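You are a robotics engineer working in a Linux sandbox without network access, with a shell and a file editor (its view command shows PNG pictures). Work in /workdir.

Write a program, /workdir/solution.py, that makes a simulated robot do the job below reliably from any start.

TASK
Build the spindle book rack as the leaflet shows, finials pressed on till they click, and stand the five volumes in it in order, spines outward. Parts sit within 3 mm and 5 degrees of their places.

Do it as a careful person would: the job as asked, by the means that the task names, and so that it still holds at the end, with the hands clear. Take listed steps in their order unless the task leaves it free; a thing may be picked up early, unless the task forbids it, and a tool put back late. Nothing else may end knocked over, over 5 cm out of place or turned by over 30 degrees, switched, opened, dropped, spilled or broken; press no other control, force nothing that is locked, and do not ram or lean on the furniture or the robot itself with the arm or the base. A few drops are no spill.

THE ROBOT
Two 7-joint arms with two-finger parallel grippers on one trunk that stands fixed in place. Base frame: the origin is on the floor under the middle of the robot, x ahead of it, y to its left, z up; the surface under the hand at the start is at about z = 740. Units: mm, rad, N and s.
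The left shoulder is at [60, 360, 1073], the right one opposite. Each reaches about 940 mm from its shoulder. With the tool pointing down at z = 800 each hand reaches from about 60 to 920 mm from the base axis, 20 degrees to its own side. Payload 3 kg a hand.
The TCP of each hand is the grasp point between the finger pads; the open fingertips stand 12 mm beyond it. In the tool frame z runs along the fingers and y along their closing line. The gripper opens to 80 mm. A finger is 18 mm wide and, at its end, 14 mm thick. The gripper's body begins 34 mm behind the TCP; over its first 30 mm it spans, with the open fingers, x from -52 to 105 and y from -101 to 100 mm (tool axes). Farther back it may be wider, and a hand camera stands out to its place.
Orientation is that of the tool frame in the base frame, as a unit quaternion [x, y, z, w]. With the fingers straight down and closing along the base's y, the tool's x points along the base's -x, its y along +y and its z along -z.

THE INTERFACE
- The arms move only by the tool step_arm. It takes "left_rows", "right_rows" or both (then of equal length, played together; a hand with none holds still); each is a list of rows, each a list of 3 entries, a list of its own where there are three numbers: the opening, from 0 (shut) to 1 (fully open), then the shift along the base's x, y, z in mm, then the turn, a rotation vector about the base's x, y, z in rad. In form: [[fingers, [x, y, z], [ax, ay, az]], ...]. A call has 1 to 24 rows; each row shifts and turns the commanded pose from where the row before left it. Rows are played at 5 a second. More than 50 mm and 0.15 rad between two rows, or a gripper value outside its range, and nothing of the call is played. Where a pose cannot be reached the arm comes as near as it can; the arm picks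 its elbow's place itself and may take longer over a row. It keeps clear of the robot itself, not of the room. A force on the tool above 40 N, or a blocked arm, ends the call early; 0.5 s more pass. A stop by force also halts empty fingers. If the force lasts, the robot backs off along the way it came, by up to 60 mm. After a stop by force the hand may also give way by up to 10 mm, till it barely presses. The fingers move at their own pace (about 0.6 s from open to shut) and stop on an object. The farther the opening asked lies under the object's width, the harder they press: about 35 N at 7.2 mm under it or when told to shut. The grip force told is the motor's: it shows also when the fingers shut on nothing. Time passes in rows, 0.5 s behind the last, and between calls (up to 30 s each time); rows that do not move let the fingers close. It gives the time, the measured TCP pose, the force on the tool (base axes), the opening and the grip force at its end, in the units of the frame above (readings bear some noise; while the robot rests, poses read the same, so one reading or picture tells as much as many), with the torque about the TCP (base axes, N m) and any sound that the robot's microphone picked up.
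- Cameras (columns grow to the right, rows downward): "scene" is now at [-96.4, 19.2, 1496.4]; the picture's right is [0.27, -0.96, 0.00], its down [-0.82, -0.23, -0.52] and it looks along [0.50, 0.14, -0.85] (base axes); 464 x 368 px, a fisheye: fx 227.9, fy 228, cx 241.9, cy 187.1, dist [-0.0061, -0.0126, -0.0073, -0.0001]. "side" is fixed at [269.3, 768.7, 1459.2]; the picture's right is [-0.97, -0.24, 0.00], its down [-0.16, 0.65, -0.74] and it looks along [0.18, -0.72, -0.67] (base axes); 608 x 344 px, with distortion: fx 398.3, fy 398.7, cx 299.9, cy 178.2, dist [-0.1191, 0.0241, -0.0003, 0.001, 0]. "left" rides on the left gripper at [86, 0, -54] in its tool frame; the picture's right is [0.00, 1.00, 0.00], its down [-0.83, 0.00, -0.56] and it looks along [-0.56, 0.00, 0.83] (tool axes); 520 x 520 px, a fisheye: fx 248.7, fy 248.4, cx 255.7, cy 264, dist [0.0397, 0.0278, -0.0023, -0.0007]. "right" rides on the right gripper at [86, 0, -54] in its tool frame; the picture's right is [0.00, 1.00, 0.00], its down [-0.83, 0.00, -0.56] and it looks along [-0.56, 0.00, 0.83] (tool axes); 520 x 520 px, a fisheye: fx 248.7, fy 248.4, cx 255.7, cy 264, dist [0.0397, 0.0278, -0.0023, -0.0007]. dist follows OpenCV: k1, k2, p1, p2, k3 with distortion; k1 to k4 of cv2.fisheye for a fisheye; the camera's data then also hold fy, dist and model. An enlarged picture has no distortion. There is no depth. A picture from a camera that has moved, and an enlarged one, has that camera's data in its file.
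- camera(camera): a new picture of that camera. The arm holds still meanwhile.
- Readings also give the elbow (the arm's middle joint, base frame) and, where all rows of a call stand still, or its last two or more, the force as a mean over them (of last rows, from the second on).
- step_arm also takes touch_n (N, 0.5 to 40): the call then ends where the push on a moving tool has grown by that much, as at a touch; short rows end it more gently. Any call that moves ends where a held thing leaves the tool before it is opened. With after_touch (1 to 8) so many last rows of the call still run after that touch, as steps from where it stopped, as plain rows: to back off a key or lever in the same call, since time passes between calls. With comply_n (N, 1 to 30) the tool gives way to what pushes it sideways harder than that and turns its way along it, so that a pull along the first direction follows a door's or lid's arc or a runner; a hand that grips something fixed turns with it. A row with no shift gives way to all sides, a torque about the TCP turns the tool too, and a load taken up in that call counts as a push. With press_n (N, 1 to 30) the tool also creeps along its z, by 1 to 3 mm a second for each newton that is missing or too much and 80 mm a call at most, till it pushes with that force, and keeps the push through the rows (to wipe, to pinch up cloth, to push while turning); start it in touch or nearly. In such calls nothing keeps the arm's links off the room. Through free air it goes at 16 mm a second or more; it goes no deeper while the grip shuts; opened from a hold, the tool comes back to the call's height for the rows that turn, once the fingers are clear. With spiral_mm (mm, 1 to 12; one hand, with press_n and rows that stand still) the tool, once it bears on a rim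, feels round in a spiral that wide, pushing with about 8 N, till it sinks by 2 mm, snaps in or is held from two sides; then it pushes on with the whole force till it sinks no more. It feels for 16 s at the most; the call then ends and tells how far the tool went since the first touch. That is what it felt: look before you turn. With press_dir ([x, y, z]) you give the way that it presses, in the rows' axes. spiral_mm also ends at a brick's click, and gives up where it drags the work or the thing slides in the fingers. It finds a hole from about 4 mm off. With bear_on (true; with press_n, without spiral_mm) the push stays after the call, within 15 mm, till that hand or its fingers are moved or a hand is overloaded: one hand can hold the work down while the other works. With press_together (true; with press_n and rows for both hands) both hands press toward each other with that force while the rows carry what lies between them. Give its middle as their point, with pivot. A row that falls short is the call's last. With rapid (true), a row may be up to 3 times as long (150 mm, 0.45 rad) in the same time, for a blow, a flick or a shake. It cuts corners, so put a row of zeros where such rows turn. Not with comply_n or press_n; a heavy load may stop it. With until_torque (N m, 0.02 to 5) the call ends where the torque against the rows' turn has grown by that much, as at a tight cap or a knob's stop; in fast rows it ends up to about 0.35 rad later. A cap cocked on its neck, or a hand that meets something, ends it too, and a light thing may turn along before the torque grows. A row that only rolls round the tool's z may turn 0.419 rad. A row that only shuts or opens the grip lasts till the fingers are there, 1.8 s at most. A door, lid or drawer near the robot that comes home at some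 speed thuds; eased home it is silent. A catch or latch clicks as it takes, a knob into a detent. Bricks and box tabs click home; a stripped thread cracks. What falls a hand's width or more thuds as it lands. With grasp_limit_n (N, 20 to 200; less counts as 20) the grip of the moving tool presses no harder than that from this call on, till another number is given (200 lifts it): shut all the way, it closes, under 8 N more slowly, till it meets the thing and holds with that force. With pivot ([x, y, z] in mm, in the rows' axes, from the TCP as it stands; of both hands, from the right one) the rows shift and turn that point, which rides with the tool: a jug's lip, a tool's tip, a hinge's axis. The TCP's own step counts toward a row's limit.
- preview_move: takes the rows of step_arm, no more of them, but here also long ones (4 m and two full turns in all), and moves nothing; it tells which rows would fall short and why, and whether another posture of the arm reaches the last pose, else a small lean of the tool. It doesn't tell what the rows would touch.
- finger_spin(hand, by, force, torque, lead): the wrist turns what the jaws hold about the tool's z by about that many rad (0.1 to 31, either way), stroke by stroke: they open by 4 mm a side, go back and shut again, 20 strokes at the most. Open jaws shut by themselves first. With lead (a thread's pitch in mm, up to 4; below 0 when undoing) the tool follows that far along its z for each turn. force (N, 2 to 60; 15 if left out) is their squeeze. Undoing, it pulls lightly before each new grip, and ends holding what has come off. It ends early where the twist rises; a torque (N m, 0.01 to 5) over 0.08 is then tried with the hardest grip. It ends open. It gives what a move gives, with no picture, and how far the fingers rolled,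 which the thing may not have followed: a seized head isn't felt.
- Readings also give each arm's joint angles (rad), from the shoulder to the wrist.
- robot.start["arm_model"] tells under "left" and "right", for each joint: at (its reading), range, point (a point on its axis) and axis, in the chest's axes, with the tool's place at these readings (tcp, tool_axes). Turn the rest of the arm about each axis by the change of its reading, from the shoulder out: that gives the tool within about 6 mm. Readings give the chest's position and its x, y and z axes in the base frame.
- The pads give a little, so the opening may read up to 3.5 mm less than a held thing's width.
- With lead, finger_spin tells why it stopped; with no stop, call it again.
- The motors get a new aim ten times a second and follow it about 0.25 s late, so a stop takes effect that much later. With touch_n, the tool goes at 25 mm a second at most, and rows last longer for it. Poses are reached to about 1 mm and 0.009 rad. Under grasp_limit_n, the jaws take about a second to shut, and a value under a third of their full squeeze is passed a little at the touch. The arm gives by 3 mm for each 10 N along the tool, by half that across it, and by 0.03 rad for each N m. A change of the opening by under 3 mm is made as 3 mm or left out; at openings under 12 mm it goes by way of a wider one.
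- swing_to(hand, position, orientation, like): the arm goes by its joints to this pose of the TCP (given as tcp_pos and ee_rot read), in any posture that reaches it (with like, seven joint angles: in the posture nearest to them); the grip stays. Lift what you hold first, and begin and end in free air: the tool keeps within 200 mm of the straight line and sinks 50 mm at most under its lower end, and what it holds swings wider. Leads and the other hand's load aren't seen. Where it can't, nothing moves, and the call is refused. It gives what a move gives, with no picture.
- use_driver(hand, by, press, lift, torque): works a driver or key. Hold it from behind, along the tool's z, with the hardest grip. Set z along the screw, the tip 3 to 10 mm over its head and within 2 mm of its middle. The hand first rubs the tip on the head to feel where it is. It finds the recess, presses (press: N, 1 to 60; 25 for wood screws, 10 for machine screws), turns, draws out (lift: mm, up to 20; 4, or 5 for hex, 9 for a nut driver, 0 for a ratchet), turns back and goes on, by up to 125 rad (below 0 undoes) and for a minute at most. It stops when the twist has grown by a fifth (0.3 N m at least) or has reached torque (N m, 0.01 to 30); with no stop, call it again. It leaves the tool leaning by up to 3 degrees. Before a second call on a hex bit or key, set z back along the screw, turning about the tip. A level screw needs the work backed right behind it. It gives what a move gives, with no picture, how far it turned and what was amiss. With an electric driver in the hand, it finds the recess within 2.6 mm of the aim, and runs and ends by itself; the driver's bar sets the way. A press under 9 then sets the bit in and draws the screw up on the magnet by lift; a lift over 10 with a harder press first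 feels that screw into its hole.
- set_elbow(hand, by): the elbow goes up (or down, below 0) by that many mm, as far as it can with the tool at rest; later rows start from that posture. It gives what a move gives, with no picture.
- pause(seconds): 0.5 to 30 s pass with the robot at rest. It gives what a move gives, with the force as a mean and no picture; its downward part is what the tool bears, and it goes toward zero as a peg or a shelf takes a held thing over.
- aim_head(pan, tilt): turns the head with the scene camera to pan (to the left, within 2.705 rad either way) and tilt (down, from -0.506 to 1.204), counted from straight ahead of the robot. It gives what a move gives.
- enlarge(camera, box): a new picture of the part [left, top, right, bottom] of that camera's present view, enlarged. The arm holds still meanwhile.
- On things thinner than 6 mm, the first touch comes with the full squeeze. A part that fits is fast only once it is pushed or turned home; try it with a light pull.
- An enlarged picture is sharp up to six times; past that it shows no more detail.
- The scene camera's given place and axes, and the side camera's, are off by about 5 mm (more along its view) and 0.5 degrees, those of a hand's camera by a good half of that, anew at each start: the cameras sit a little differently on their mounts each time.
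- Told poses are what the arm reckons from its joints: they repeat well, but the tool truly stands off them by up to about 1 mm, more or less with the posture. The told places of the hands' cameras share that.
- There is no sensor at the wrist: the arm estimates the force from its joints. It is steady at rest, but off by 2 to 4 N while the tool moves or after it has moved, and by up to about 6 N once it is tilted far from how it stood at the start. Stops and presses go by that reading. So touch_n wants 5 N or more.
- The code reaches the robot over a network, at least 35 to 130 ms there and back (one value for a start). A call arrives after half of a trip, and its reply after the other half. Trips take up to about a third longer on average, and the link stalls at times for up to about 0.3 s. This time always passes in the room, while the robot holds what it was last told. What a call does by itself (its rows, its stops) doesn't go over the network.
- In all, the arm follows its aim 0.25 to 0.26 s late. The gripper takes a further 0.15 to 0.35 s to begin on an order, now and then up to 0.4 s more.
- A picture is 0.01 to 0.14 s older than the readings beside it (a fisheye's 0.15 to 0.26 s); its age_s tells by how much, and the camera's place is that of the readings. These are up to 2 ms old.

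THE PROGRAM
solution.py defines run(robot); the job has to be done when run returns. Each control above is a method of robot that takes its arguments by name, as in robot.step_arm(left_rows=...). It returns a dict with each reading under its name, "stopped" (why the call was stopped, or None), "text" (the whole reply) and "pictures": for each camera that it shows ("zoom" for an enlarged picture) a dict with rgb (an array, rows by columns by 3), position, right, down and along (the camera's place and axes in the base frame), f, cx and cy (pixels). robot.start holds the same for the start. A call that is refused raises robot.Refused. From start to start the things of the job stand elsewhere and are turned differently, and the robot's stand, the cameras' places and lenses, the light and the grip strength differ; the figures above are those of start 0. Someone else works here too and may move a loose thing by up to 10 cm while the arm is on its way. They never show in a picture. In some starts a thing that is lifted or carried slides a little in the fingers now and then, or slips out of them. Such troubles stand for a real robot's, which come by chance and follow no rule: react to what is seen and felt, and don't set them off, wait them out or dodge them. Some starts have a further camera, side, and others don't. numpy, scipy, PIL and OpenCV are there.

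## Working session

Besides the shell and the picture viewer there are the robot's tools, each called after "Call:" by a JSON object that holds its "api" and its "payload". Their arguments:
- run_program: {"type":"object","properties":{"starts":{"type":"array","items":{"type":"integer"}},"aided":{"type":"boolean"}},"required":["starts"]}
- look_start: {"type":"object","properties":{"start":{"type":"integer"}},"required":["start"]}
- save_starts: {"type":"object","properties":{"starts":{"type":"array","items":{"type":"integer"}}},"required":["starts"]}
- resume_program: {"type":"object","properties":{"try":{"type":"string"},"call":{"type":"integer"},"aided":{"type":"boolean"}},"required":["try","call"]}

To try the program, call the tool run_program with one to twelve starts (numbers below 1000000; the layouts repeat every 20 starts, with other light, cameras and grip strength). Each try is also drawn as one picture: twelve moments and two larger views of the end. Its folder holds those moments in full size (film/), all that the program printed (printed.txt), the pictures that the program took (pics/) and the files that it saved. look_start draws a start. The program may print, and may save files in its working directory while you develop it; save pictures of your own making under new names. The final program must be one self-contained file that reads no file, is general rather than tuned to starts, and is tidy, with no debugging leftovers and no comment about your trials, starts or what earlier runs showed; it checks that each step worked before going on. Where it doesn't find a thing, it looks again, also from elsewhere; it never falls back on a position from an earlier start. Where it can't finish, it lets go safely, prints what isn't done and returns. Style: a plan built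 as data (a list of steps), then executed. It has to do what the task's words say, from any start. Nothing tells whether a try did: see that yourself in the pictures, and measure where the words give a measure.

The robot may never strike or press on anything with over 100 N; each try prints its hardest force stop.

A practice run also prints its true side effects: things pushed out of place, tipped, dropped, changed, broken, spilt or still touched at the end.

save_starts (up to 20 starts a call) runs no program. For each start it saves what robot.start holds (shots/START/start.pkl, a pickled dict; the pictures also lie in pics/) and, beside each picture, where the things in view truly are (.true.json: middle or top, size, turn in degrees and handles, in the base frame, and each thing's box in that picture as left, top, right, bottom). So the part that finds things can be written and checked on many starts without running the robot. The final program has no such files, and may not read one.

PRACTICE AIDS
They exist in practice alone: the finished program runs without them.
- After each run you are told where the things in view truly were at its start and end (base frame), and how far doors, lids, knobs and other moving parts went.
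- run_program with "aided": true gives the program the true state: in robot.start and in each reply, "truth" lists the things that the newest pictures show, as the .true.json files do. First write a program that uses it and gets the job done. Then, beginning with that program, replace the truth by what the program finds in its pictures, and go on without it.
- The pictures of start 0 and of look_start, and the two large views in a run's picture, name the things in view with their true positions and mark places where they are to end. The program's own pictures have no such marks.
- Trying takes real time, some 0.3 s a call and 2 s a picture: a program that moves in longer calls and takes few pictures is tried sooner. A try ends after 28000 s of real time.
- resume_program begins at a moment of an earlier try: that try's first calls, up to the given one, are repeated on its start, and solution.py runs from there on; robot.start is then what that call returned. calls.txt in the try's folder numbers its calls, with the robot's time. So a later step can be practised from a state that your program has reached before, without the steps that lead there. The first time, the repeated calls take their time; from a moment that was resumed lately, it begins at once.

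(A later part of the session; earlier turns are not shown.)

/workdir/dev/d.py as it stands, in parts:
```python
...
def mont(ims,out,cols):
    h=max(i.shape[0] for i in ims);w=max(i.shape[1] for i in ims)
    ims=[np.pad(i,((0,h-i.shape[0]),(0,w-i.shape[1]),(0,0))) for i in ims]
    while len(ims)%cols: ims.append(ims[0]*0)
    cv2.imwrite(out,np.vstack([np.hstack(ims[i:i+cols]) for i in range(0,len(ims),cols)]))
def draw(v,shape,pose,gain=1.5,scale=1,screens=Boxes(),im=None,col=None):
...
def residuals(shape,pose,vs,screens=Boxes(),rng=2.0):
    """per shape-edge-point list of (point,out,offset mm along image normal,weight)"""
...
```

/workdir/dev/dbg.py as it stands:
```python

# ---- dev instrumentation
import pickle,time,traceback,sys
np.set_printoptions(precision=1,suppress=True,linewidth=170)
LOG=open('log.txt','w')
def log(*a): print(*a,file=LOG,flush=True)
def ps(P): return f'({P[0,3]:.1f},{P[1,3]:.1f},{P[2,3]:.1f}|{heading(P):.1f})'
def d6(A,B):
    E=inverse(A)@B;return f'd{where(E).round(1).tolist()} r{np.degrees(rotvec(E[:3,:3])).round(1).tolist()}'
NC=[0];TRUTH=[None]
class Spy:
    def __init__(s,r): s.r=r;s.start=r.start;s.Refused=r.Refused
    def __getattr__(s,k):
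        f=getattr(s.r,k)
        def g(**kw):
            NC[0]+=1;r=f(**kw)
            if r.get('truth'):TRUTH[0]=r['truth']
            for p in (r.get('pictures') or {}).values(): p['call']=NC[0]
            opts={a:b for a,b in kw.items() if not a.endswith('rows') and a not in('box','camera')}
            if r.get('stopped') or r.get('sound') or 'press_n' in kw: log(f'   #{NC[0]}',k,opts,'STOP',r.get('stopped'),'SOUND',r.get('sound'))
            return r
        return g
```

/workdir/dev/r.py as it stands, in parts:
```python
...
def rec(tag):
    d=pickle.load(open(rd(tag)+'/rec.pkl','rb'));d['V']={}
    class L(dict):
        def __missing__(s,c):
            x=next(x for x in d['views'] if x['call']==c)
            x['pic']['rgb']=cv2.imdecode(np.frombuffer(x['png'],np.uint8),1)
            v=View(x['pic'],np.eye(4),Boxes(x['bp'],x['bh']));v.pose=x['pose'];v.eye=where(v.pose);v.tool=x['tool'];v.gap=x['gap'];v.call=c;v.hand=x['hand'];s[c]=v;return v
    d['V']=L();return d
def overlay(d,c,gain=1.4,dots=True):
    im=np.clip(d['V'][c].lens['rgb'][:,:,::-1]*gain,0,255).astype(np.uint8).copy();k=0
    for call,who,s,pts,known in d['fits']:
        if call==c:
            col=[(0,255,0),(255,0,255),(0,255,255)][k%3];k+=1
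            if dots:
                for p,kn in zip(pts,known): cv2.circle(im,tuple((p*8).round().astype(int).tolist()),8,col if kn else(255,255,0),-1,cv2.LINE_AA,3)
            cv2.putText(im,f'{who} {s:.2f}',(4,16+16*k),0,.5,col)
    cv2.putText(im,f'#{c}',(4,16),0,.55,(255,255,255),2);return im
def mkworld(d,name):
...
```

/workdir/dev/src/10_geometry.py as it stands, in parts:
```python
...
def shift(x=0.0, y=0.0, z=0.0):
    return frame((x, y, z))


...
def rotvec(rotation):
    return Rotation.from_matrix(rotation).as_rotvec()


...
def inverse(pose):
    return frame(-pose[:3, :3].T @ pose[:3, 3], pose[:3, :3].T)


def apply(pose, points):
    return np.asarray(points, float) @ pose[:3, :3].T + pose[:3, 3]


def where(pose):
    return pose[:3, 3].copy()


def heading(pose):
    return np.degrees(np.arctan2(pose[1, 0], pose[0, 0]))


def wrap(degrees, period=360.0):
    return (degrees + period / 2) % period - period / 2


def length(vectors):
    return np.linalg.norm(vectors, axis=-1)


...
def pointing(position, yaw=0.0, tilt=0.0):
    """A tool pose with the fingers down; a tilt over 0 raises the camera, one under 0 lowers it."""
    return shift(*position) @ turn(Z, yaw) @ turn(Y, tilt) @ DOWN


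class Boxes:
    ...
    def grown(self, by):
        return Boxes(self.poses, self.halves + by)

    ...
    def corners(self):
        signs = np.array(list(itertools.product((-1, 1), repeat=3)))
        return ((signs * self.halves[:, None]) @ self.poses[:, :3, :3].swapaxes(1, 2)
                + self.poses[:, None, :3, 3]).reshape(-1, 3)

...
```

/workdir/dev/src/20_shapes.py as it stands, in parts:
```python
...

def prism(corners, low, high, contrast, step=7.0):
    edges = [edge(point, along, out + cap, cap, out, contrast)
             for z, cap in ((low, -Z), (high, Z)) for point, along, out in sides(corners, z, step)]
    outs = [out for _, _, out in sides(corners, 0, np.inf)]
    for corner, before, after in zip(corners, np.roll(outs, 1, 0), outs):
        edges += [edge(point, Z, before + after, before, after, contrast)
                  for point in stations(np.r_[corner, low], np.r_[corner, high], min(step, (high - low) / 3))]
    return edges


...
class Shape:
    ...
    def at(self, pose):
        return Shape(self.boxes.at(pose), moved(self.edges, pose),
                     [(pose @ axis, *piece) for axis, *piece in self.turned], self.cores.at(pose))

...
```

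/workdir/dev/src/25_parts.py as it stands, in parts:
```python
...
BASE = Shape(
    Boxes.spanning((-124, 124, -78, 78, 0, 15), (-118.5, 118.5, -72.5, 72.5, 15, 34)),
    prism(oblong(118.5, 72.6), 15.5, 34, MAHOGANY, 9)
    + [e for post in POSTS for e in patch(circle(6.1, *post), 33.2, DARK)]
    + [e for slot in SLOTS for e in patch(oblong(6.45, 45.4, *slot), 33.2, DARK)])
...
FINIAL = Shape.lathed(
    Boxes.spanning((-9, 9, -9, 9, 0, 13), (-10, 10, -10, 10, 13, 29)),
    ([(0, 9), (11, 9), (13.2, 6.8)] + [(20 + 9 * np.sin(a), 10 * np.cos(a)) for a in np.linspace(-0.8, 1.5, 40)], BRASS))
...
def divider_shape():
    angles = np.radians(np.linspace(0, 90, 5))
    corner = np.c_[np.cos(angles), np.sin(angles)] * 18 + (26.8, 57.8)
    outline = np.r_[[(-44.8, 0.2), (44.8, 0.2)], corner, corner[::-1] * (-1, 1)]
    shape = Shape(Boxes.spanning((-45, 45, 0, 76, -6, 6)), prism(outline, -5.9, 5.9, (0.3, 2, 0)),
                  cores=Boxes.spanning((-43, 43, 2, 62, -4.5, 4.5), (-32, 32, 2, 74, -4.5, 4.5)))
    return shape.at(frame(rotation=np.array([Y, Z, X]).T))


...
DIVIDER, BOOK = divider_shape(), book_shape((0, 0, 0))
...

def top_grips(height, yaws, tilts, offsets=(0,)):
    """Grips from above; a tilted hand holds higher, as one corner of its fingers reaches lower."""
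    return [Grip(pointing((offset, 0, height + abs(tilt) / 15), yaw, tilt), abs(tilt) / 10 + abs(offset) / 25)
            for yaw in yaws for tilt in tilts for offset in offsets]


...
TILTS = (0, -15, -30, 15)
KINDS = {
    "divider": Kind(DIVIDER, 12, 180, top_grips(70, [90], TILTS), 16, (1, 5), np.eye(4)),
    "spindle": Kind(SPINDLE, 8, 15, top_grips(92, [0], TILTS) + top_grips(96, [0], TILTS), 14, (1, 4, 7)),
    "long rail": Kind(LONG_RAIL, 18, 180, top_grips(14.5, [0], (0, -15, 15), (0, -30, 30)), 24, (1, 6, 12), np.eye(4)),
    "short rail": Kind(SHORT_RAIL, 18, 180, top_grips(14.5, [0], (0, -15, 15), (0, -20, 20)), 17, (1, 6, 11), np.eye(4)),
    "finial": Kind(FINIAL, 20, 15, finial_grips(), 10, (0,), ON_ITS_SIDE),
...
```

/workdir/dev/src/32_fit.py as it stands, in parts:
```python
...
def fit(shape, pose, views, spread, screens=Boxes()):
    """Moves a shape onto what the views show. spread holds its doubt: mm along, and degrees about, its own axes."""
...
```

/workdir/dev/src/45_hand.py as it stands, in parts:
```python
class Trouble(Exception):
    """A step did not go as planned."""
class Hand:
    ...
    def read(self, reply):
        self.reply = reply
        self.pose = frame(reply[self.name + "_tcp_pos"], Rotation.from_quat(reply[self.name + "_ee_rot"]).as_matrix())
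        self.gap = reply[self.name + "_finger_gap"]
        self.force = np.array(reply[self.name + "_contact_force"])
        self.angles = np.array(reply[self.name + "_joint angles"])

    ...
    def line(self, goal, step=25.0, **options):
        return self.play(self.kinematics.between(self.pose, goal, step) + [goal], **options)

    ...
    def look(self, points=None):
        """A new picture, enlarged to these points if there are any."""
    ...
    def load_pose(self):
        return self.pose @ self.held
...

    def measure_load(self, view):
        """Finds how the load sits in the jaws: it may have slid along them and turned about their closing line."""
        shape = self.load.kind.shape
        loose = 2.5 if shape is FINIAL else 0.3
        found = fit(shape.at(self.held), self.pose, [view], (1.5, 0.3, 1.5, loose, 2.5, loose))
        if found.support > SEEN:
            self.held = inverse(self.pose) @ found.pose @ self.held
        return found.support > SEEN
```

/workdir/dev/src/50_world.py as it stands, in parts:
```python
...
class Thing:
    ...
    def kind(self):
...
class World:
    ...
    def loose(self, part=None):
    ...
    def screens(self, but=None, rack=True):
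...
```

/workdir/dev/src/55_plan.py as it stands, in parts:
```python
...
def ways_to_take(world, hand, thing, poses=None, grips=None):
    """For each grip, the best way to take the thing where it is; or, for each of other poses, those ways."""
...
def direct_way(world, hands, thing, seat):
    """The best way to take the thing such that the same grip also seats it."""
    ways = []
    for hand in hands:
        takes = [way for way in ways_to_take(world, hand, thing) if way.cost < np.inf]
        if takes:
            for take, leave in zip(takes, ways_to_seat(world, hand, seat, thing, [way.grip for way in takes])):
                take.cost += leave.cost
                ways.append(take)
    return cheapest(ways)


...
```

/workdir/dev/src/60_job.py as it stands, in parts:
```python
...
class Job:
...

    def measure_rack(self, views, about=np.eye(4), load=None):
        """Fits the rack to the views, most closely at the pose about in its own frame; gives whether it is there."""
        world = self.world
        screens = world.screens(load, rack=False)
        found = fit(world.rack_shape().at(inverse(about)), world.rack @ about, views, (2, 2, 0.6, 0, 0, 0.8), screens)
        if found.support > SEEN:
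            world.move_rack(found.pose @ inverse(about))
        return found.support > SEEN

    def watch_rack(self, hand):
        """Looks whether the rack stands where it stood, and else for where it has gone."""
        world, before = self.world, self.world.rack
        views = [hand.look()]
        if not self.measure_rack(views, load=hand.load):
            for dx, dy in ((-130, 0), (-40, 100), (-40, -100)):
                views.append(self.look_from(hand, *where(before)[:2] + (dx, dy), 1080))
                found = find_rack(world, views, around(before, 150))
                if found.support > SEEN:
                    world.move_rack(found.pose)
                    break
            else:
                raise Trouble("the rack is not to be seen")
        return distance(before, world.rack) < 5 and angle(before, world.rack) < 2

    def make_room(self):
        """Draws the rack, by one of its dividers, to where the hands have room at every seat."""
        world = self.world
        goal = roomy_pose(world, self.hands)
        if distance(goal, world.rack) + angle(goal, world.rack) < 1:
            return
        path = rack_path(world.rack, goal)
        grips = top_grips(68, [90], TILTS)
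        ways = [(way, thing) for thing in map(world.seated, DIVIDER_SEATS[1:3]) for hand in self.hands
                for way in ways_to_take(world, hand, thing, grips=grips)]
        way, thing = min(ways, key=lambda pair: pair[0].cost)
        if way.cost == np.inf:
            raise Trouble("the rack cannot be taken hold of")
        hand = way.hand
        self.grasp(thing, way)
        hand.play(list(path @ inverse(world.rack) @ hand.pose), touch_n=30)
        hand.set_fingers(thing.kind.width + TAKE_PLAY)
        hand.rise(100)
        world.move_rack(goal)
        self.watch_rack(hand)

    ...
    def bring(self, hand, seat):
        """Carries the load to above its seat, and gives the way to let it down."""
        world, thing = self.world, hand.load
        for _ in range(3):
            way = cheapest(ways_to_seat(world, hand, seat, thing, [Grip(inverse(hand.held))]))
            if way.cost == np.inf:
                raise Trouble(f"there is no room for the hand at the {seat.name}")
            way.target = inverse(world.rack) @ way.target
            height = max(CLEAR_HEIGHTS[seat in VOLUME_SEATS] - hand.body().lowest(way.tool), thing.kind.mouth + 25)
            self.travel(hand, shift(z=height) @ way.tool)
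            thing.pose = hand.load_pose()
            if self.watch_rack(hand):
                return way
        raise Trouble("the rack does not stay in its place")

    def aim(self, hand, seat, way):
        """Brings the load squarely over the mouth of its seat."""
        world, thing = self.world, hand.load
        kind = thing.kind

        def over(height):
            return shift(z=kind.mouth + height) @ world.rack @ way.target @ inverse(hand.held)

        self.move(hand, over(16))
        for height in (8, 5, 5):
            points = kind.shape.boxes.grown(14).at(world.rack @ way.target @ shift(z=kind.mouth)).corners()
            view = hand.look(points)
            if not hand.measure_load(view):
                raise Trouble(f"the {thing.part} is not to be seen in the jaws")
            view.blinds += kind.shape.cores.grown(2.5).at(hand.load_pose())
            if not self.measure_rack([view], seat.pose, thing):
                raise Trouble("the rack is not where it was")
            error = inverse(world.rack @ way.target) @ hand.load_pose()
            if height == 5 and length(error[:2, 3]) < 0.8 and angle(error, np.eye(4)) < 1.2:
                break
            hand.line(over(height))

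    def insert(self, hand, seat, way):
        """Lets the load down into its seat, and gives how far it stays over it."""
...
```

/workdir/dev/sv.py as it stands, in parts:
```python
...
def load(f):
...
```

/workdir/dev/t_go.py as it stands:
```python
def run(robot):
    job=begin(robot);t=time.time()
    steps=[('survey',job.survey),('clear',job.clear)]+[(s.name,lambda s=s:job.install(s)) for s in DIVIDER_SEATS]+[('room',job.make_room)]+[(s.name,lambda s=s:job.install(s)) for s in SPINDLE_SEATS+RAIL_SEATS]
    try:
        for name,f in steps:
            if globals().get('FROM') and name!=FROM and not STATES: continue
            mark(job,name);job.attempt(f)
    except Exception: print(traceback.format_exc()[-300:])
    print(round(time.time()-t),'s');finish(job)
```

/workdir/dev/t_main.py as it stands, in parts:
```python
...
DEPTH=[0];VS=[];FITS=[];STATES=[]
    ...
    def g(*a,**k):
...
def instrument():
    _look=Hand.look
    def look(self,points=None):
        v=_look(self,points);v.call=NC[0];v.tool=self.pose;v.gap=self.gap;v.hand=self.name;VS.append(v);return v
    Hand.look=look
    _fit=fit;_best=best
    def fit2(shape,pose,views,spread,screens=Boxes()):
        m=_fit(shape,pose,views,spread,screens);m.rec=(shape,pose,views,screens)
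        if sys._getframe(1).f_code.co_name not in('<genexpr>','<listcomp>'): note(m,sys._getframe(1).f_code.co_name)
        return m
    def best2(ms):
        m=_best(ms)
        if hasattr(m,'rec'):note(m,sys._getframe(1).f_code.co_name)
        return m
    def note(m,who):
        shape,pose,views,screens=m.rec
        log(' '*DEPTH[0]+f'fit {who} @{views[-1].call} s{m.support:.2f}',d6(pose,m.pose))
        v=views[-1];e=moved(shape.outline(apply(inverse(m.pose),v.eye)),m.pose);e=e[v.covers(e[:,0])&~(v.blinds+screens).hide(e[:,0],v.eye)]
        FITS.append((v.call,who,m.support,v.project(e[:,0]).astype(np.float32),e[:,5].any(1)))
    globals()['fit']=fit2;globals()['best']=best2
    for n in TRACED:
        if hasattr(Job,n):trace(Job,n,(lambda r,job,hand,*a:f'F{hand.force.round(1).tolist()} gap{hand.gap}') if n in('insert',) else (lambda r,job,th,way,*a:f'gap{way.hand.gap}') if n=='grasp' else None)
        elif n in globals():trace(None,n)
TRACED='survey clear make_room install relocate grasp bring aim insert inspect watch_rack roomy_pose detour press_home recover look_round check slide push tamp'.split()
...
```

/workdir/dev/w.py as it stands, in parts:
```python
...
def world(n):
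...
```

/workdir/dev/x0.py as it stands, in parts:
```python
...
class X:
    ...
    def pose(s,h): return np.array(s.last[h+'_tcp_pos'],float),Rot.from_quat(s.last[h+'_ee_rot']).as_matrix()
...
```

```bash
cd /workdir; sed -n '/clear/,$p' runs/015_start42/log.txt | head -50 | cut -c1-200; python3 dev/r.py 015_start42 $(grep -o 'fit [a-z_]* @[0-9]*' runs/015_start42/log.txt | grep -E 'measure' | head -2 | grep -o '[0-9]*$')
```

```text
#42 clear
 #42 roomy_pose
  -> (695.8,134.4,740.0|-89.8)  
 #42 relocate finial(601.4,75.5,748.2|-46.6) back left finial
  #42 detour finial(601.4,75.5,748.2|-46.6) back left finial
   -> (Way[right c7.9 [615.0, 61.0, 754.0] yaw153 lean[-0.0, -0.0] rel0.0],Way[right c5.4 [555.0, -157.0, 754.0] yaw-10 lean[-0.0, 0.0] rel0.0])  
  #42 grasp finial(601.4,75.5,748.2|-46.6) Way[right c7.9 [615.0, 61.0, 754.0] yaw153 lean[-0.0, -0.0] rel0.0]
   fit match_resting @48 s0.68 d[1.0, 2.0, 0.2] r[0.0, 0.0, 2.8]
   -> None gap17.6 
  fit match_resting @59 s0.71 d[-0.5, 1.4, -0.4] r[0.0, 0.0, 17.7]
#59 install divider 1
 #59 grasp divider(674.0,-48.4,746.0|92.9) Way[left c4.9 [674.0, -48.0, 816.0] yaw3 lean[0.0, 0.0] rel0.0]
  fit match_resting @64 s0.78 d[-1.3, -0.4, 0.1] r[0.0, 0.0, 0.0]
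  -> None gap11.2 
 #68 bring left divider 1
  #69 watch_rack left
   fit measure_rack @70 s0.79 d[0.8, -0.3, -0.2] r[0.0, 0.0, -0.1]
   -> True  
  -> Way[left c2.2 [718.0, 193.0, 830.0] yaw0 lean[0.0, 0.0] rel1]  
 #70 aim left divider 1 Way[left c2.2 [718.0, 193.0, 830.0] yaw0 lean[0.0, 0.0] rel1]
  fit measure_load @73 s0.53 d[-0.2, -0.1, 2.3] r[-0.0, 1.7, -0.3]
  !! the divider is not to be seen in the jaws
 !! the divider is not to be seen in the jaws
#73 recover
#73 install divider 1
 #73 bring left divider 1
  #74 watch_rack left
   fit measure_rack @75 s0.77 d[-0.1, 0.4, -0.0] r[0.0, 0.0, 0.0]
   -> True  
  -> Way[left c2.0 [717.0, 192.0, 830.0] yaw-0 lean[0.0, 0.0] rel1]  
 #75 aim left divider 1 Way[left c2.0 [717.0, 192.0, 830.0] yaw-0 lean[0.0, 0.0] rel1]
  fit measure_load @78 s0.49 d[0.6, -0.1, 1.5] r[-0.0, 1.8, -0.2]
  !! the divider is not to be seen in the jaws
 !! the divider is not to be seen in the jaws
#78 recover
#78 install divider 1
 #78 bring left divider 1
  #79 watch_rack left
   fit measure_rack @80 s0.77 d[0.2, -0.1, -0.1] r[0.0, 0.0, -0.0]
   -> True  
  -> Way[left c2.0 [718.0, 193.0, 830.0] yaw-0 lean[0.0, 0.0] rel1]  
 #80 aim left divider 1 Way[left c2.0 [718.0, 193.0, 830.0] yaw-0 lean[0.0, 0.0] rel1]
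  fit measure_load @83 s0.54 d[0.2, -0.1, 2.1] r[-0.1, 1.4, -0.2]
  !! the divider is not to be seen in the jaws
 !! the divider is not to be seen in the jaws
#83 recover
#84 install divider 1
 #84 bring left divider 1
  #85 watch_rack left
   fit measure_rack @86 s0.78 d[-0.6, 1.7, -0.1] r[0.0, 0.0, -0.0]
```

View /workdir/tmp/o.png

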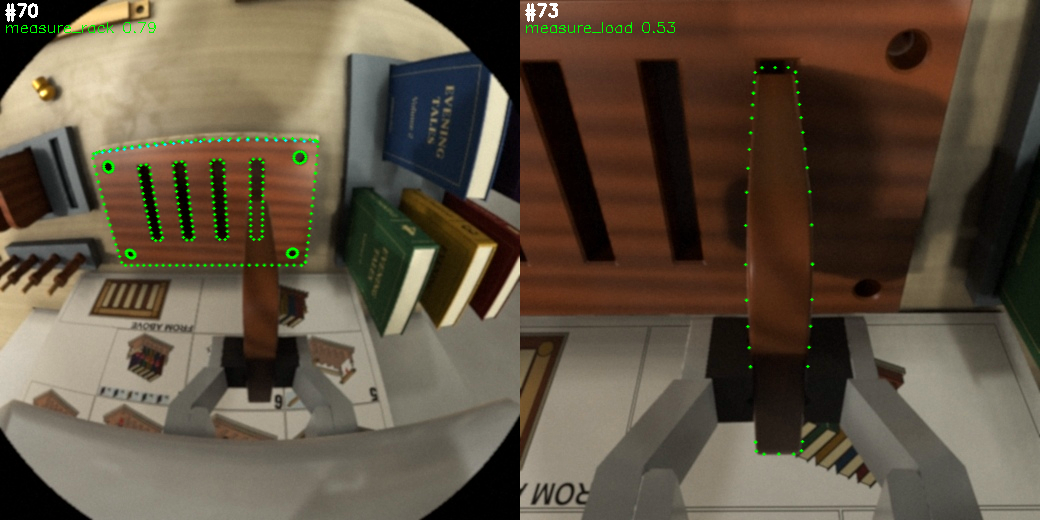

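```bash
cd /workdir; python3 - <<'E'
p='dev/src/20_shapes.py';s=open(p).read()
s=s.replace("def prism(corners, low, high, contrast, step=7.0):","def prism(corners, low, high, contrast, step=7.0, fewest=3):")
s=s.replace("min(step, (high - low) / 3))]","min(step, (high - low) / fewest))]")
open(p,'w').write(s)
p='dev/src/25_parts.py';s=open(p).read()
s=s.replace("prism(outline, -5.9, 5.9, (0.3, 2, 0)),","prism(outline, -5.9, 5.9, (0.3, 2, 0), 9, 8),")
open(p,'w').write(s)
E
cat > tmp/t5.py <<'E'
import sys,time,json;sys.path.insert(0,'/workdir/dev')
from r import *
print(json.load(open('shots/0/pics/000_scene.true.json'))if 0 else str(json.load(open('shots/0/pics/000_scene.true.json')))[:500])
d=rec('015_start42');ims=[]
held=inverse(pointing((0,0,70),90))
for c in (70,73,78,83):
    v=d['V'][c]
    for sp in ((.5,.3,.5,.3,.5,.3),(1.5,.3,1.5,.3,2.5,.3),(2,.3,5,.3,4,.3)):
        m=fit(DIVIDER.at(held),v.tool,[v],sp);E=inverse(v.tool)@m.pose
        print(c,round(m.support,2),where(E),np.degrees(rotvec(E[:3,:3])),'foot',apply(E@held,[0,0,0]))
    if c>70:ims.append(draw(v,DIVIDER.at(held),v.tool,2,2)[:1040,350:700])
mont(ims,'tmp/o.png',3)
E
python3 tmp/t5.py
```

```text
{'time_s': 0.0, 'things': [{'name': 'rack base', 'centre': [518.0, 125.0, 757.0], 'size': [248.0, 156.0, 34.0], 'yaw': -90.0, 'tilt': 0, 'foot_top_z': [740.0, 774.0], 'box': [227, 132, 292, 174]}, {'name': 'spindle', 'centre': [580.0, -64.0, 796.0], 'size': [18.0, 18.0, 96.0], 'yaw': 1.0, 'tilt': 0, 'foot_top_z': [748.0, 844.0], 'box': [304, 137, 312, 152]}, {'name': 'spindle', 'centre': [581.0, -114.0, 796.0], 'size': [18.0, 18.0, 96.0], 'yaw': 1.0, 'tilt': 0, 'foot_top_z': [748.0, 844.0], 'box
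70 0.29 [0.27 0.12 0.14] [-0.04  0.25  0.05] foot [ 0.58  0.17 70.14]
70 0.29 [0.25 0.12 0.04] [-0.05  0.47  0.05] foot [ 0.83  0.18 70.03]
70 0.45 [-2.89 -0.15  7.57] [ 0.16 -3.57 -0.07] foot [-7.25 -0.34 77.43]
73 0.48 [ 0.38 -0.27  0.23] [ 0.04  0.32 -0.24] foot [ 0.78 -0.32 70.23]
73 0.56 [ 1.2  -0.15  2.05] [ 0.03  2.37 -0.35] foot [ 4.1  -0.2  71.99]
73 0.56 [ 0.43 -0.11  2.95] [ 0.11  1.38 -0.41] foot [ 2.12 -0.25 72.93]
78 0.42 [ 0.28 -0.33  0.23] [-0.13  0.29 -0.15] foot [ 0.64 -0.17 70.23]
78 0.58 [-0.99 -0.01  3.69] [-0.26  0.32 -0.12] foot [-0.59  0.3  73.69]
78 0.59 [-0.66  0.02  3.85] [-0.27 -0.14 -0.12] foot [-0.83  0.35 73.85]
83 0.44 [ 0.46 -0.24  0.31] [ 0.2   0.46 -0.25] foot [ 1.01 -0.49 70.31]
83 0.58 [-0.8  -0.04  3.78] [ 0.28  0.6  -0.4 ] foot [-0.08 -0.39 73.78]
83 0.58 [-1.12 -0.17  3.78] [ 0.28  0.91 -0.28] foot [-0.01 -0.52 73.77]
```

View /workdir/tmp/o.png

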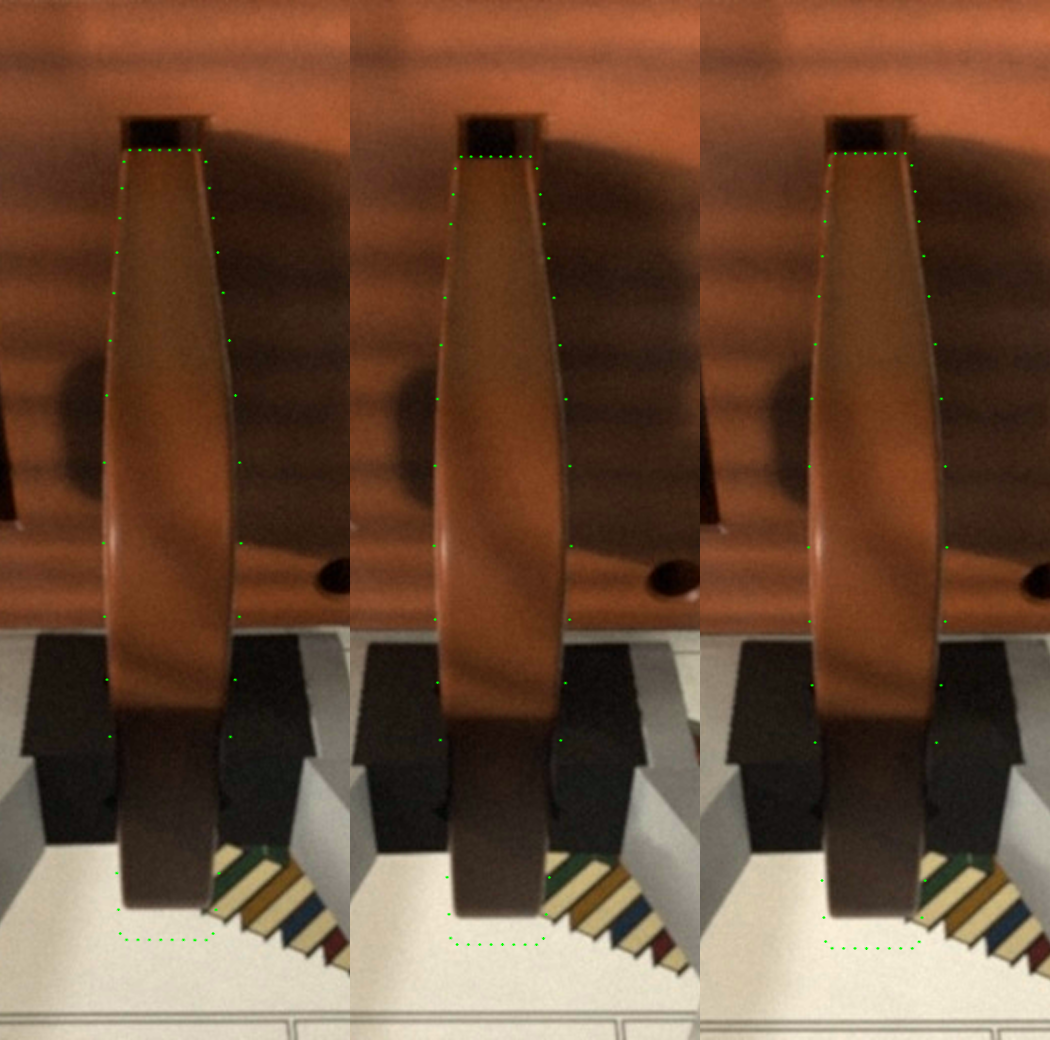

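```bash
cd /workdir; cat > tmp/t5.py <<'E'
import sys,time,json;sys.path.insert(0,'/workdir/dev')
from r import *
d=rec('015_start42');ims=[overlay(d,64,2)]
W,hands=mkworld(d,'divider 1')
v=d['V'][52-4]
th=min(W.loose('divider'),key=lambda t:abs(t.pose[1,3]+48))
for x in d['views']:
    if x['call']>60: print(x['call'],where(x['tool']),x['gap'])
v=d['V'][70];held=inverse(pointing((0,0,70),90))
ims.append(draw(v,DIVIDER.at(held),v.tool,2,2)[400:920,300:800])
mont(ims,'tmp/o.png',3)
s=d['states'][-1][1]['hands'][1];print(s['held'])
E
python3 tmp/t5.py; grep measure_load runs/015_start42/log.txt
```

```text
64 [674.1 -48.6 856.1] 25.6
70 [718.  193.6 966.1] 11.2
73 [716.7 192.5 859.9] 11.2
75 [717.  192.6 965.9] 11.2
78 [718.  191.9 860.7] 11.2
80 [717.7 192.2 965.7] 11.2
83 [717.6 193.  860.7] 11.2
86 [718.1 192.6 965.4] 11.2
89 [719.8 192.8 859.9] 11.2
91 [716.9 193.4 855.9] 11.2
93 [717.4 193.8 853.8] 11.2
99 [717.7 192.5 968.3] 11.2
102 [717.9 193.3 862.1] 11.2
105 [718.  193.3 968.2] 11.2
108 [717.2 192.3 863.3] 11.2
110 [717.3 193.  968.5] 11.2
113 [718.2 193.2 863.3] 11.2
[[ 0.01  1.   -0.03  1.81]
 [ 1.   -0.01  0.   -0.5 ]
 [ 0.   -0.03 -1.   73.47]
 [ 0.    0.    0.    1.  ]]
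  fit measure_load @73 s0.53 d[-0.2, -0.1, 2.3] r[-0.0, 1.7, -0.3]
  fit measure_load @78 s0.49 d[0.6, -0.1, 1.5] r[-0.0, 1.8, -0.2]
  fit measure_load @83 s0.54 d[0.2, -0.1, 2.1] r[-0.1, 1.4, -0.2]
  fit measure_load @89 s0.57 d[-0.6, -0.0, 3.3] r[-0.2, 0.9, -0.1]
  fit measure_load @91 s0.56 d[0.8, -0.2, 0.6] r[0.1, 2.0, -0.1]
  fit measure_load @93 s0.62 d[-0.1, -0.1, -1.3] r[-0.1, -1.2, -0.1]
  fit measure_load @102 s0.54 d[-0.1, 0.0, -0.1] r[-0.1, -0.4, -0.0]
  fit measure_load @108 s0.52 d[-0.7, 0.1, 0.7] r[-0.1, -1.6, 0.1]
  fit measure_load @113 s0.53 d[0.1, -0.0, -0.0] r[-0.0, -0.3, -0.1]
```

View /workdir/tmp/o.png

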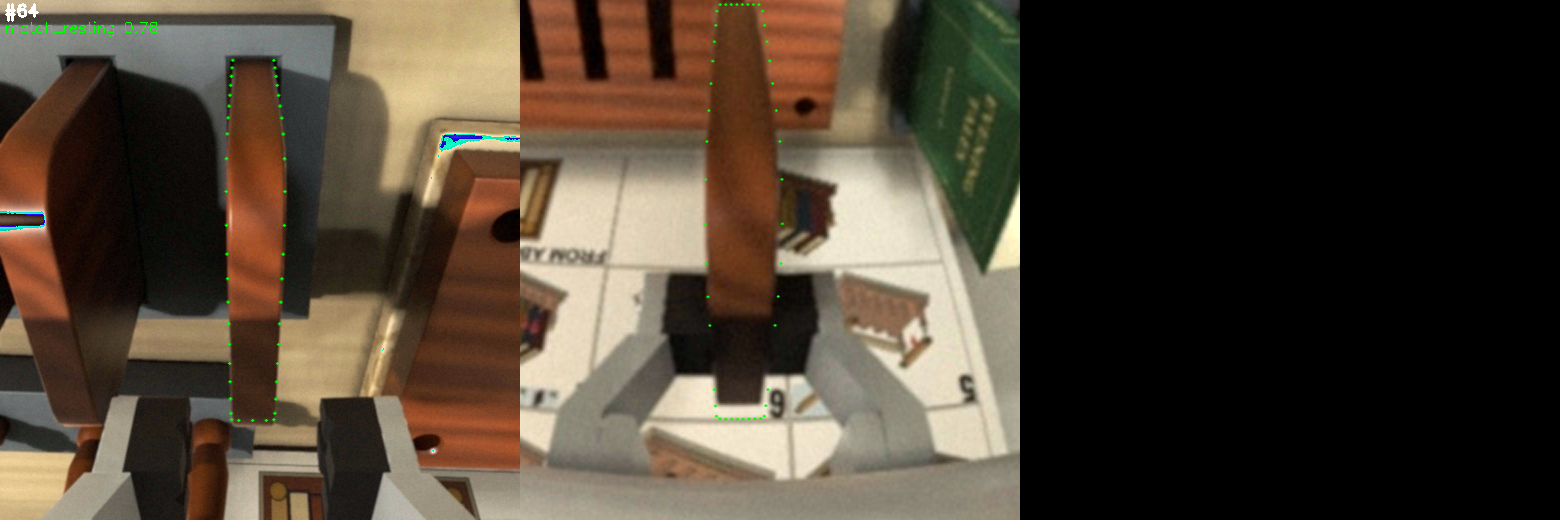

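```bash
cd /workdir; sed -i 's/\[:,:,::-1\]\*gain,0,255/[:,:,::-1]*float(gain),0,255/' dev/r.py; cat > tmp/t5.py <<'E'
import sys,time,json;sys.path.insert(0,'/workdir/dev')
from r import *
d=rec('015_start42');ims=[]
held=inverse(pointing((0,0,70),90))
for c in (73,78):
    v=d['V'][c];P=v.tool@shift(-.8,-.1,3.8)
    R=residuals(DIVIDER.at(held),P,[v])
    print(c,' '.join(f'({e[0,0]:.0f},{e[0,1]:.0f},{e[0,2]:.0f}):{o:.2f}/{w:.1f}' for e,J,o,w in R))
    ims.append(draw(v,DIVIDER.at(held),P,2,2)[:1040,350:700])
for c in (73,78,83,89,91,93,102,108,113):
    v=d['V'][c];o=[]
    for sp in ((1.5,.3,4,.3,2,.3),(1.5,.2,4,0,2,0)):
        m=fit(DIVIDER.at(held),v.tool,[v],sp);E=inverse(v.tool)@m.pose
        o+=[round(m.support,2),where(E),np.degrees(rotvec(E[:3,:3]))[1].round(1),'foot',apply(E@held,[0,0,0])[0].round(1)]
    print(c,*o)
mont(ims,'tmp/o.png',3)
E
python3 tmp/t5.py
```

```text
73 (-30,6,-5):-0.82/0.5 (-22,6,-6):0.73/1.0 (13,6,-6):-0.01/1.0 (22,6,-6):1.60/1.0 (30,6,-5):-0.18/0.5 (37,6,-2):-0.11/0.8 (41,6,2):-0.26/0.7 (44,6,9):-0.57/0.8 (45,6,17):-0.73/0.6 (45,6,27):-0.79/0.5 (45,6,36):-0.19/0.5 (45,6,46):0.43/0.6 (45,6,55):-0.12/0.8 (45,6,65):0.30/1.0 (-30,-6,-5):-0.65/0.5 (-22,-6,-6):-0.74/0.7 (13,-6,-6):-0.08/0.8 (22,-6,-6):0.54/1.0 (30,-6,-5):-0.36/0.5 (37,-6,-2):0.26/0.4 (41,-6,2):0.33/0.9 (44,-6,9):0.42/0.7 (45,-6,17):0.60/0.6 (45,-6,27):0.60/0.4 (45,-6,36):0.93/0.6 (45,-6,46):1.15/0.3 (45,-6,55):0.75/0.5 (45,-6,65):-0.53/0.7 (45,5,70):-0.69/0.5 (45,4,70):-0.23/0.8 (45,2,70):0.10/1.0 (45,1,70):0.27/1.0 (45,-1,70):0.32/1.0 (45,-2,70):0.41/1.0 (45,-4,70):0.36/1.0 (45,-5,70):0.31/0.9 (-34,5,-4):-1.13/0.4 (-34,4,-4):-0.55/0.5 (-34,2,-4):-0.51/0.5 (-34,1,-4):-0.52/0.5 (-34,-1,-4):-0.51/0.5 (-34,-2,-4):-0.52/0.6 (-34,-4,-4):-0.51/0.6 (-34,-5,-4):-0.61/0.4
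78 (-30,6,-5):-0.27/0.3 (-22,6,-6):0.29/1.0 (13,6,-6):0.20/1.0 (22,6,-6):-0.07/1.0 (30,6,-5):-0.63/0.5 (37,6,-2):-0.21/0.8 (41,6,2):-0.31/0.8 (44,6,9):-0.52/0.8 (45,6,17):-0.67/0.6 (45,6,27):0.54/0.5 (45,6,36):-1.26/0.6 (45,6,46):-2.07/0.6 (45,6,55):0.71/0.8 (45,6,65):-1.41/0.7 (-30,-6,-5):-0.69/0.6 (-22,-6,-6):-0.78/0.7 (13,-6,-6):0.20/1.0 (22,-6,-6):0.42/0.9 (30,-6,-5):-0.32/0.5 (37,-6,-2):0.11/0.5 (41,-6,2):0.45/0.8 (44,-6,9):0.34/0.8 (45,-6,17):-0.31/0.2 (45,-6,27):-0.64/0.3 (45,-6,36):1.27/0.4 (45,-6,46):-2.15/0.4 (45,-6,55):-0.70/0.5 (45,-6,65):-0.39/0.7 (45,5,70):-1.18/0.5 (45,4,70):0.38/0.6 (45,2,70):-0.04/1.0 (45,1,70):-0.12/1.0 (45,-1,70):-0.06/1.0 (45,-2,70):0.12/1.0 (45,-4,70):0.23/1.0 (45,-5,70):-1.07/0.7 (-34,5,-4):-0.07/0.5 (-34,4,-4):-0.01/0.5 (-34,2,-4):-0.19/0.5 (-34,1,-4):-0.23/0.6 (-34,-1,-4):-0.11/0.6 (-34,-2,-4):0.04/0.5 (-34,-4,-4):0.08/0.6 (-34,-5,-4):-0.03/0.4
73 0.59 [-0.59 -0.2   4.18] -0.1 foot -0.7 0.57 [-0.6  -0.07  4.25] -0.1 foot -0.8
78 0.59 [-0.47  0.03  3.87] -0.3 foot -0.9 0.57 [-0.45 -0.    3.87] -0.3 foot -0.9
83 0.59 [-0.46 -0.26  3.89] 0.2 foot -0.3 0.5 [-1.48  0.05  4.89] -0.8 foot -2.5
89 0.23 [-0.2  -0.2   1.76] -0.3 foot -0.5 0.2 [-0.42 -0.1   2.85] -0.5 foot -1.0
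91 0.55 [-0.53 -0.16  4.33] -0.4 foot -1.0 0.53 [-0.5  -0.16  4.3 ] -0.3 foot -0.9
93 0.21 [-0.52 -0.21  3.33] -0.6 foot -1.2 0.53 [-0.25 -0.11  4.91] -1.1 foot -1.6
102 0.57 [-0.73 -0.26  4.25] 0.1 foot -0.6 0.55 [-0.73 -0.25  4.26] 0.1 foot -0.6
108 0.57 [-0.66 -0.11  4.38] -0.2 foot -0.9 0.56 [-0.79 -0.11  4.36] -0.1 foot -0.9
113 0.57 [-0.43 -0.34  4.29] -0.0 foot -0.5 0.56 [-0.39 -0.34  4.3 ] -0.1 foot -0.5
```

```bash
cd /workdir; cat > tmp/t5.py <<'E'
import sys,time,json;sys.path.insert(0,'/workdir/dev')
from r import *
d=rec('015_start42');ims=[]
held=inverse(pointing((0,0,70),90))
for c in (89,93):
    v=d['V'][c];P=v.tool@shift(-.5,-.2,4.2)
    m=fit(DIVIDER.at(held),P,[v],(.3,.2,.3,.2,.2,.2));print(m.support,where(inverse(P)@m.pose))
    m=fit(DIVIDER.at(held),v.tool,[v],(1.5,.3,4,.3,2,.3))
    ims.append(draw(v,DIVIDER.at(held),P,2,2)[:1040,350:700])
    ims.append(draw(v,DIVIDER.at(held),m.pose,2,2)[:1040,350:700])
mont(ims,'tmp/o.png',4)
E
python3 tmp/t5.py
```

```text
0.23791389167308807 [-0.   -0.04  0.  ]
0.21248608827590942 [-0.02 -0.09  0.02]
```

View /workdir/tmp/o.png

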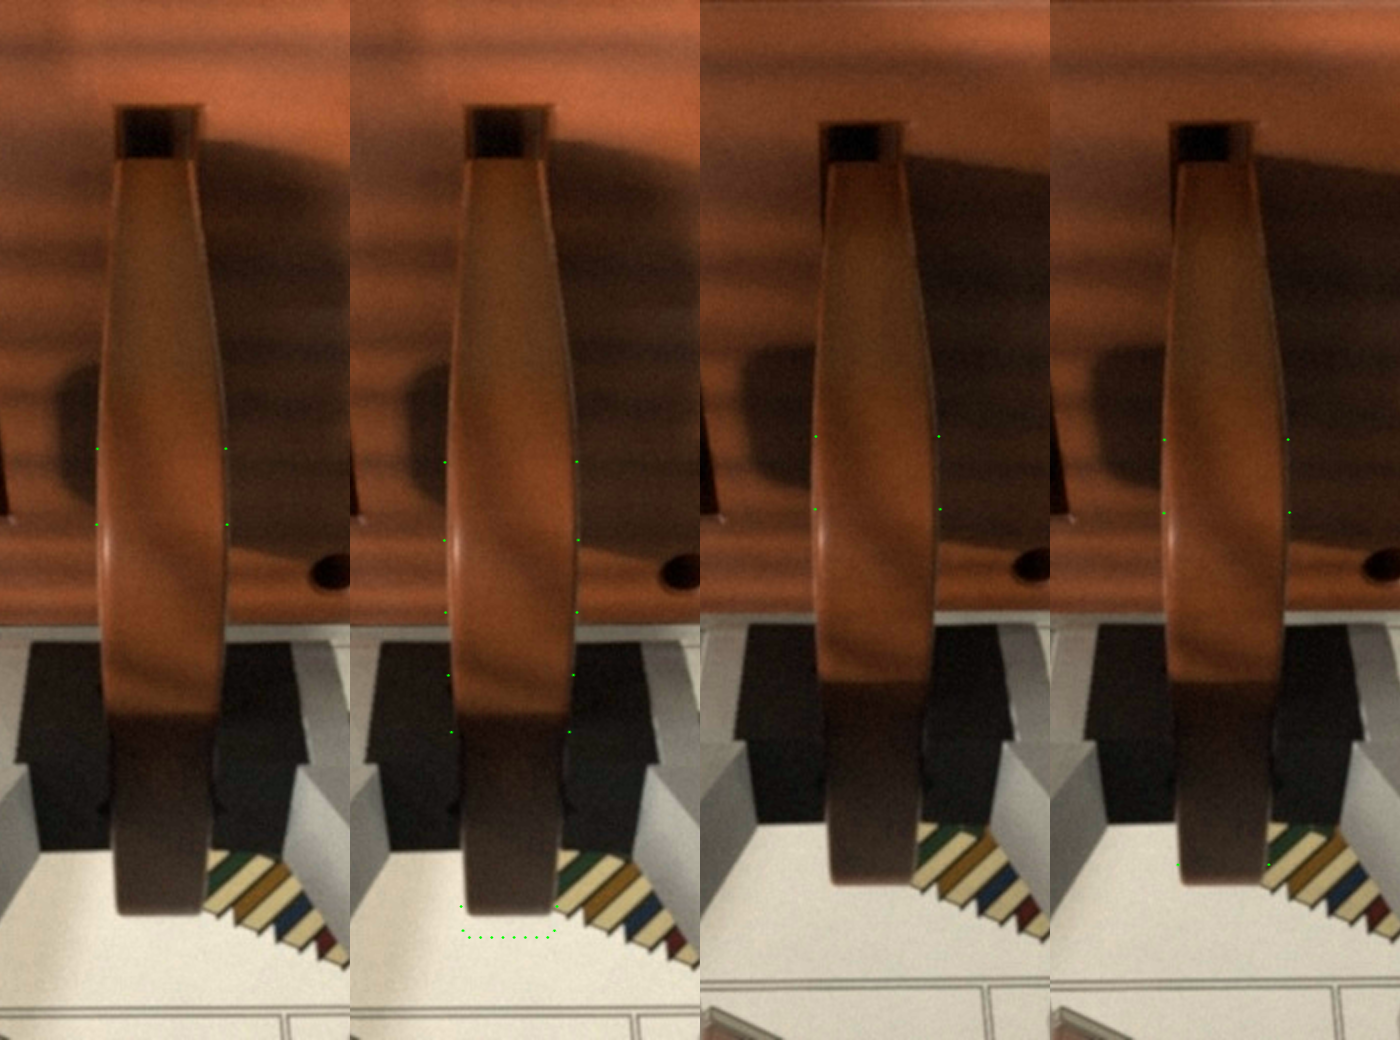

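```bash
cd /workdir; python3 - <<'E'
p='dev/src/45_hand.py';s=open(p).read()
a=s.index('    def measure_load')
s=s[:a]+'''    def measure_load(self, view):
        """Finds how the load sits in the jaws: it may have slid along them and turned about their closing line."""
        shape = self.load.kind.shape
        skew = 2.5 if shape is FINIAL else 0.3
        found = fit(shape.at(self.held), self.pose, [view], (1.5, 0.3, 4, skew, 2, skew))
        if found.support > 0.4:
            self.held = inverse(self.pose) @ found.pose @ self.held
        self.load.pose = self.load_pose()
'''
open(p,'w').write(s)
p='dev/src/25_parts.py';s=open(p).read()
s=s.replace('top_grips(70, [90], TILTS)','top_grips(65, [90], TILTS)')
s=s.replace('top_grips(92, [0], TILTS) + top_grips(96, [0], TILTS)','top_grips(87, [0], TILTS) + top_grips(94, [0], TILTS, cost=1)')
s=s.replace('def top_grips(height, yaws, tilts, offsets=(0,)):','def top_grips(height, yaws, tilts, offsets=(0,), cost=0.0):')
s=s.replace('abs(tilt) / 10 + abs(offset) / 25)','cost + abs(tilt) / 10 + abs(offset) / 25)')
open(p,'w').write(s)
p='dev/src/60_job.py';s=open(p).read()
s=s.replace('''            if not hand.measure_load(view):
                raise Trouble(f"the {thing.part} is not to be seen in the jaws")
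            view.blinds += kind.shape.cores.grown(2.5).at(hand.load_pose())
            if not self.measure_rack([view], seat.pose, thing):
''','''            hand.measure_load(view)
            if not self.measure_rack([view], seat.pose):
''')
s=s.replace('''    def measure_rack(self, views, about=np.eye(4), load=None):''','''    def measure_rack(self, views, about=np.eye(4)):''')
s=s.replace('''        screens = world.screens(load, rack=False)
''','''        screens = sum((hand.load.kind.shape.boxes.grown(1).at(hand.load_pose()) for hand in self.hands if hand.load),
                      world.screens(rack=False))
''')
s=s.replace("self.measure_rack(views, load=hand.load)","self.measure_rack(views)")
s=s.replace('''            thing.pose = hand.load_pose()
            if self.watch_rack(hand):''','''            hand.measure_load(hand.look(thing.kind.shape.boxes.grown(12).at(hand.load_pose()).corners()))
            if self.watch_rack(hand):''')
s=s.replace('''        grips = top_grips(68, [90], TILTS)
''','').replace("ways_to_take(world, hand, thing, grips=grips)","ways_to_take(world, hand, thing)")
open(p,'w').write(s)
p='dev/t_main.py';s=open(p).read()
s=s.replace("    for n in TRACED:",'''    def tdiff(name,shape,P):
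        c=(shape.boxes.at(P).corners().max(0)+shape.boxes.at(P).corners().min(0))/2
        ts=[t for t in TRUTH[0] or [] if t['name']==name]
        if not ts:return ''
        t=min(ts,key=lambda t:length(t['centre']-c))
        return f"T{(t['centre']-c).round(1).tolist()} y{wrap(t['yaw']-heading(P),90):.0f} t{t['tilt']}"
    def after(owner,name,g):
        f=getattr(owner,name)
        def h(*a,**k):
            r=f(*a,**k);x=g(*a)
            if x:log(' '*DEPTH[0]+'   =',x)
            return r
        setattr(owner,name,h)
    after(Hand,'measure_load',lambda h,*a:tdiff(h.load.part,h.load.kind.shape,h.load_pose()))
    after(Job,'measure_rack',lambda j,*a:tdiff('rack base',BASE,j.world.rack))
    after(Job,'inspect',lambda j,h,seat:tdiff(seat.part,KINDS[seat.part].shape,j.world.rack@seat.pose))
    for n in TRACED:''')
open(p,'w').write(s)
E
dev/build.sh dev/dbg.py dev/t_main.py dev/t_go.py
```

```text
1672 solution.py
```

Call:
{"api": "run_program", "payload": {"starts": [42], "aided": true}}

```text
start 42: the program ran to its end; ended at 204 s after 112 calls; force stops 0; side effects: rack divider2 is still touched; picture: runs/016_start42/film.png
truly, at the start (base frame, mm): rack base middle [727.0, 135.0, 757.0], turned -90.0 degrees; spindle middle [795.0, -60.0, 796.0], turned 0.0 degrees; spindle middle [795.0, -110.0, 796.0], turned 0.0 degrees; spindle middle [795.0, -160.0, 796.0], turned 0.0 degrees; spindle middle [795.0, -210.0, 796.0], turned 0.0 degrees; long rail middle [506.0, -25.0, 747.0], turned 89.0 degrees; short rail middle [494.0, 235.0, 747.0], turned 8.0 degrees; short rail middle [457.0, -10.0, 747.0], turned -179.0 degrees; divider middle [675.0, -48.0, 784.0], turned -87.0 degrees; divider middle [678.0, -96.0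, 784.0], turned -87.0 degrees; divider middle [680.0, -144.0, 784.0], turned -87.0 degrees; divider middle [682.0, -192.0, 784.0], turned -87.0 degrees; red volume middle [746.0, 451.0, 817.0], turned -86.0 degrees; blue volume middle [617.0, 344.0, 817.0], turned -86.0 degrees; yellow volume middle [750.0, 385.0, 817.0], turned -86.0 degrees; green volume middle [754.0, 319.0, 817.0], turned -86.0 degrees
truly, at the end (base frame, mm): rack base middle [727.0, 135.0, 757.0], turned -90.0 degrees; spindle middle [795.0, -60.0, 796.0], turned 0.0 degrees; spindle middle [795.0, -110.0, 796.0], turned 0.0 degrees; spindle middle [795.0, -160.0, 796.0], turned 0.0 degrees; spindle middle [795.0, -210.0, 796.0], turned 0.0 degrees; long rail middle [506.0, -25.0, 747.0], turned 89.0 degrees; short rail middle [494.0, 235.0, 747.0], turned 8.0 degrees; short rail middle [457.0, -10.0, 747.0], turned -179.0 degrees; divider middle [719.0, 194.0, 796.0], turned -90.0 degrees; divider middle [719.0, 154.0, 796.0], turned -90.0 degrees; divider middle [680.0, -145.0, 808.0], turned -87.0 degrees; divider middle [682.0, -192.0, 784.0], turned -87.0 degrees; red volume middle [746.0, 451.0, 817.0], turned -86.0 degrees; blue volume middle [617.0, 344.0, 817.0], turned -86.0 degrees; yellow volume middle [750.0, 385.0, 817.0], turned -86.0 degrees; green volume middle [754.0, 319.0, 817.0], turned -86.0 degrees
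d, shift(z=height) @ way.tool)
    ~~~~~~~~~~~^^^^^^^^^^^^^^^^^^^^^^^^^^^^^^^^^^
  File "solution.py", line 1261, in travel
    self.move(hand, goal)
    ~~~~~~~~~^^^^^^^^^^^^
  File "solution.py", line 1248, in move
    raise Trouble("there is no free way")
<run_path>.Trouble: there is no free way

111 s
```

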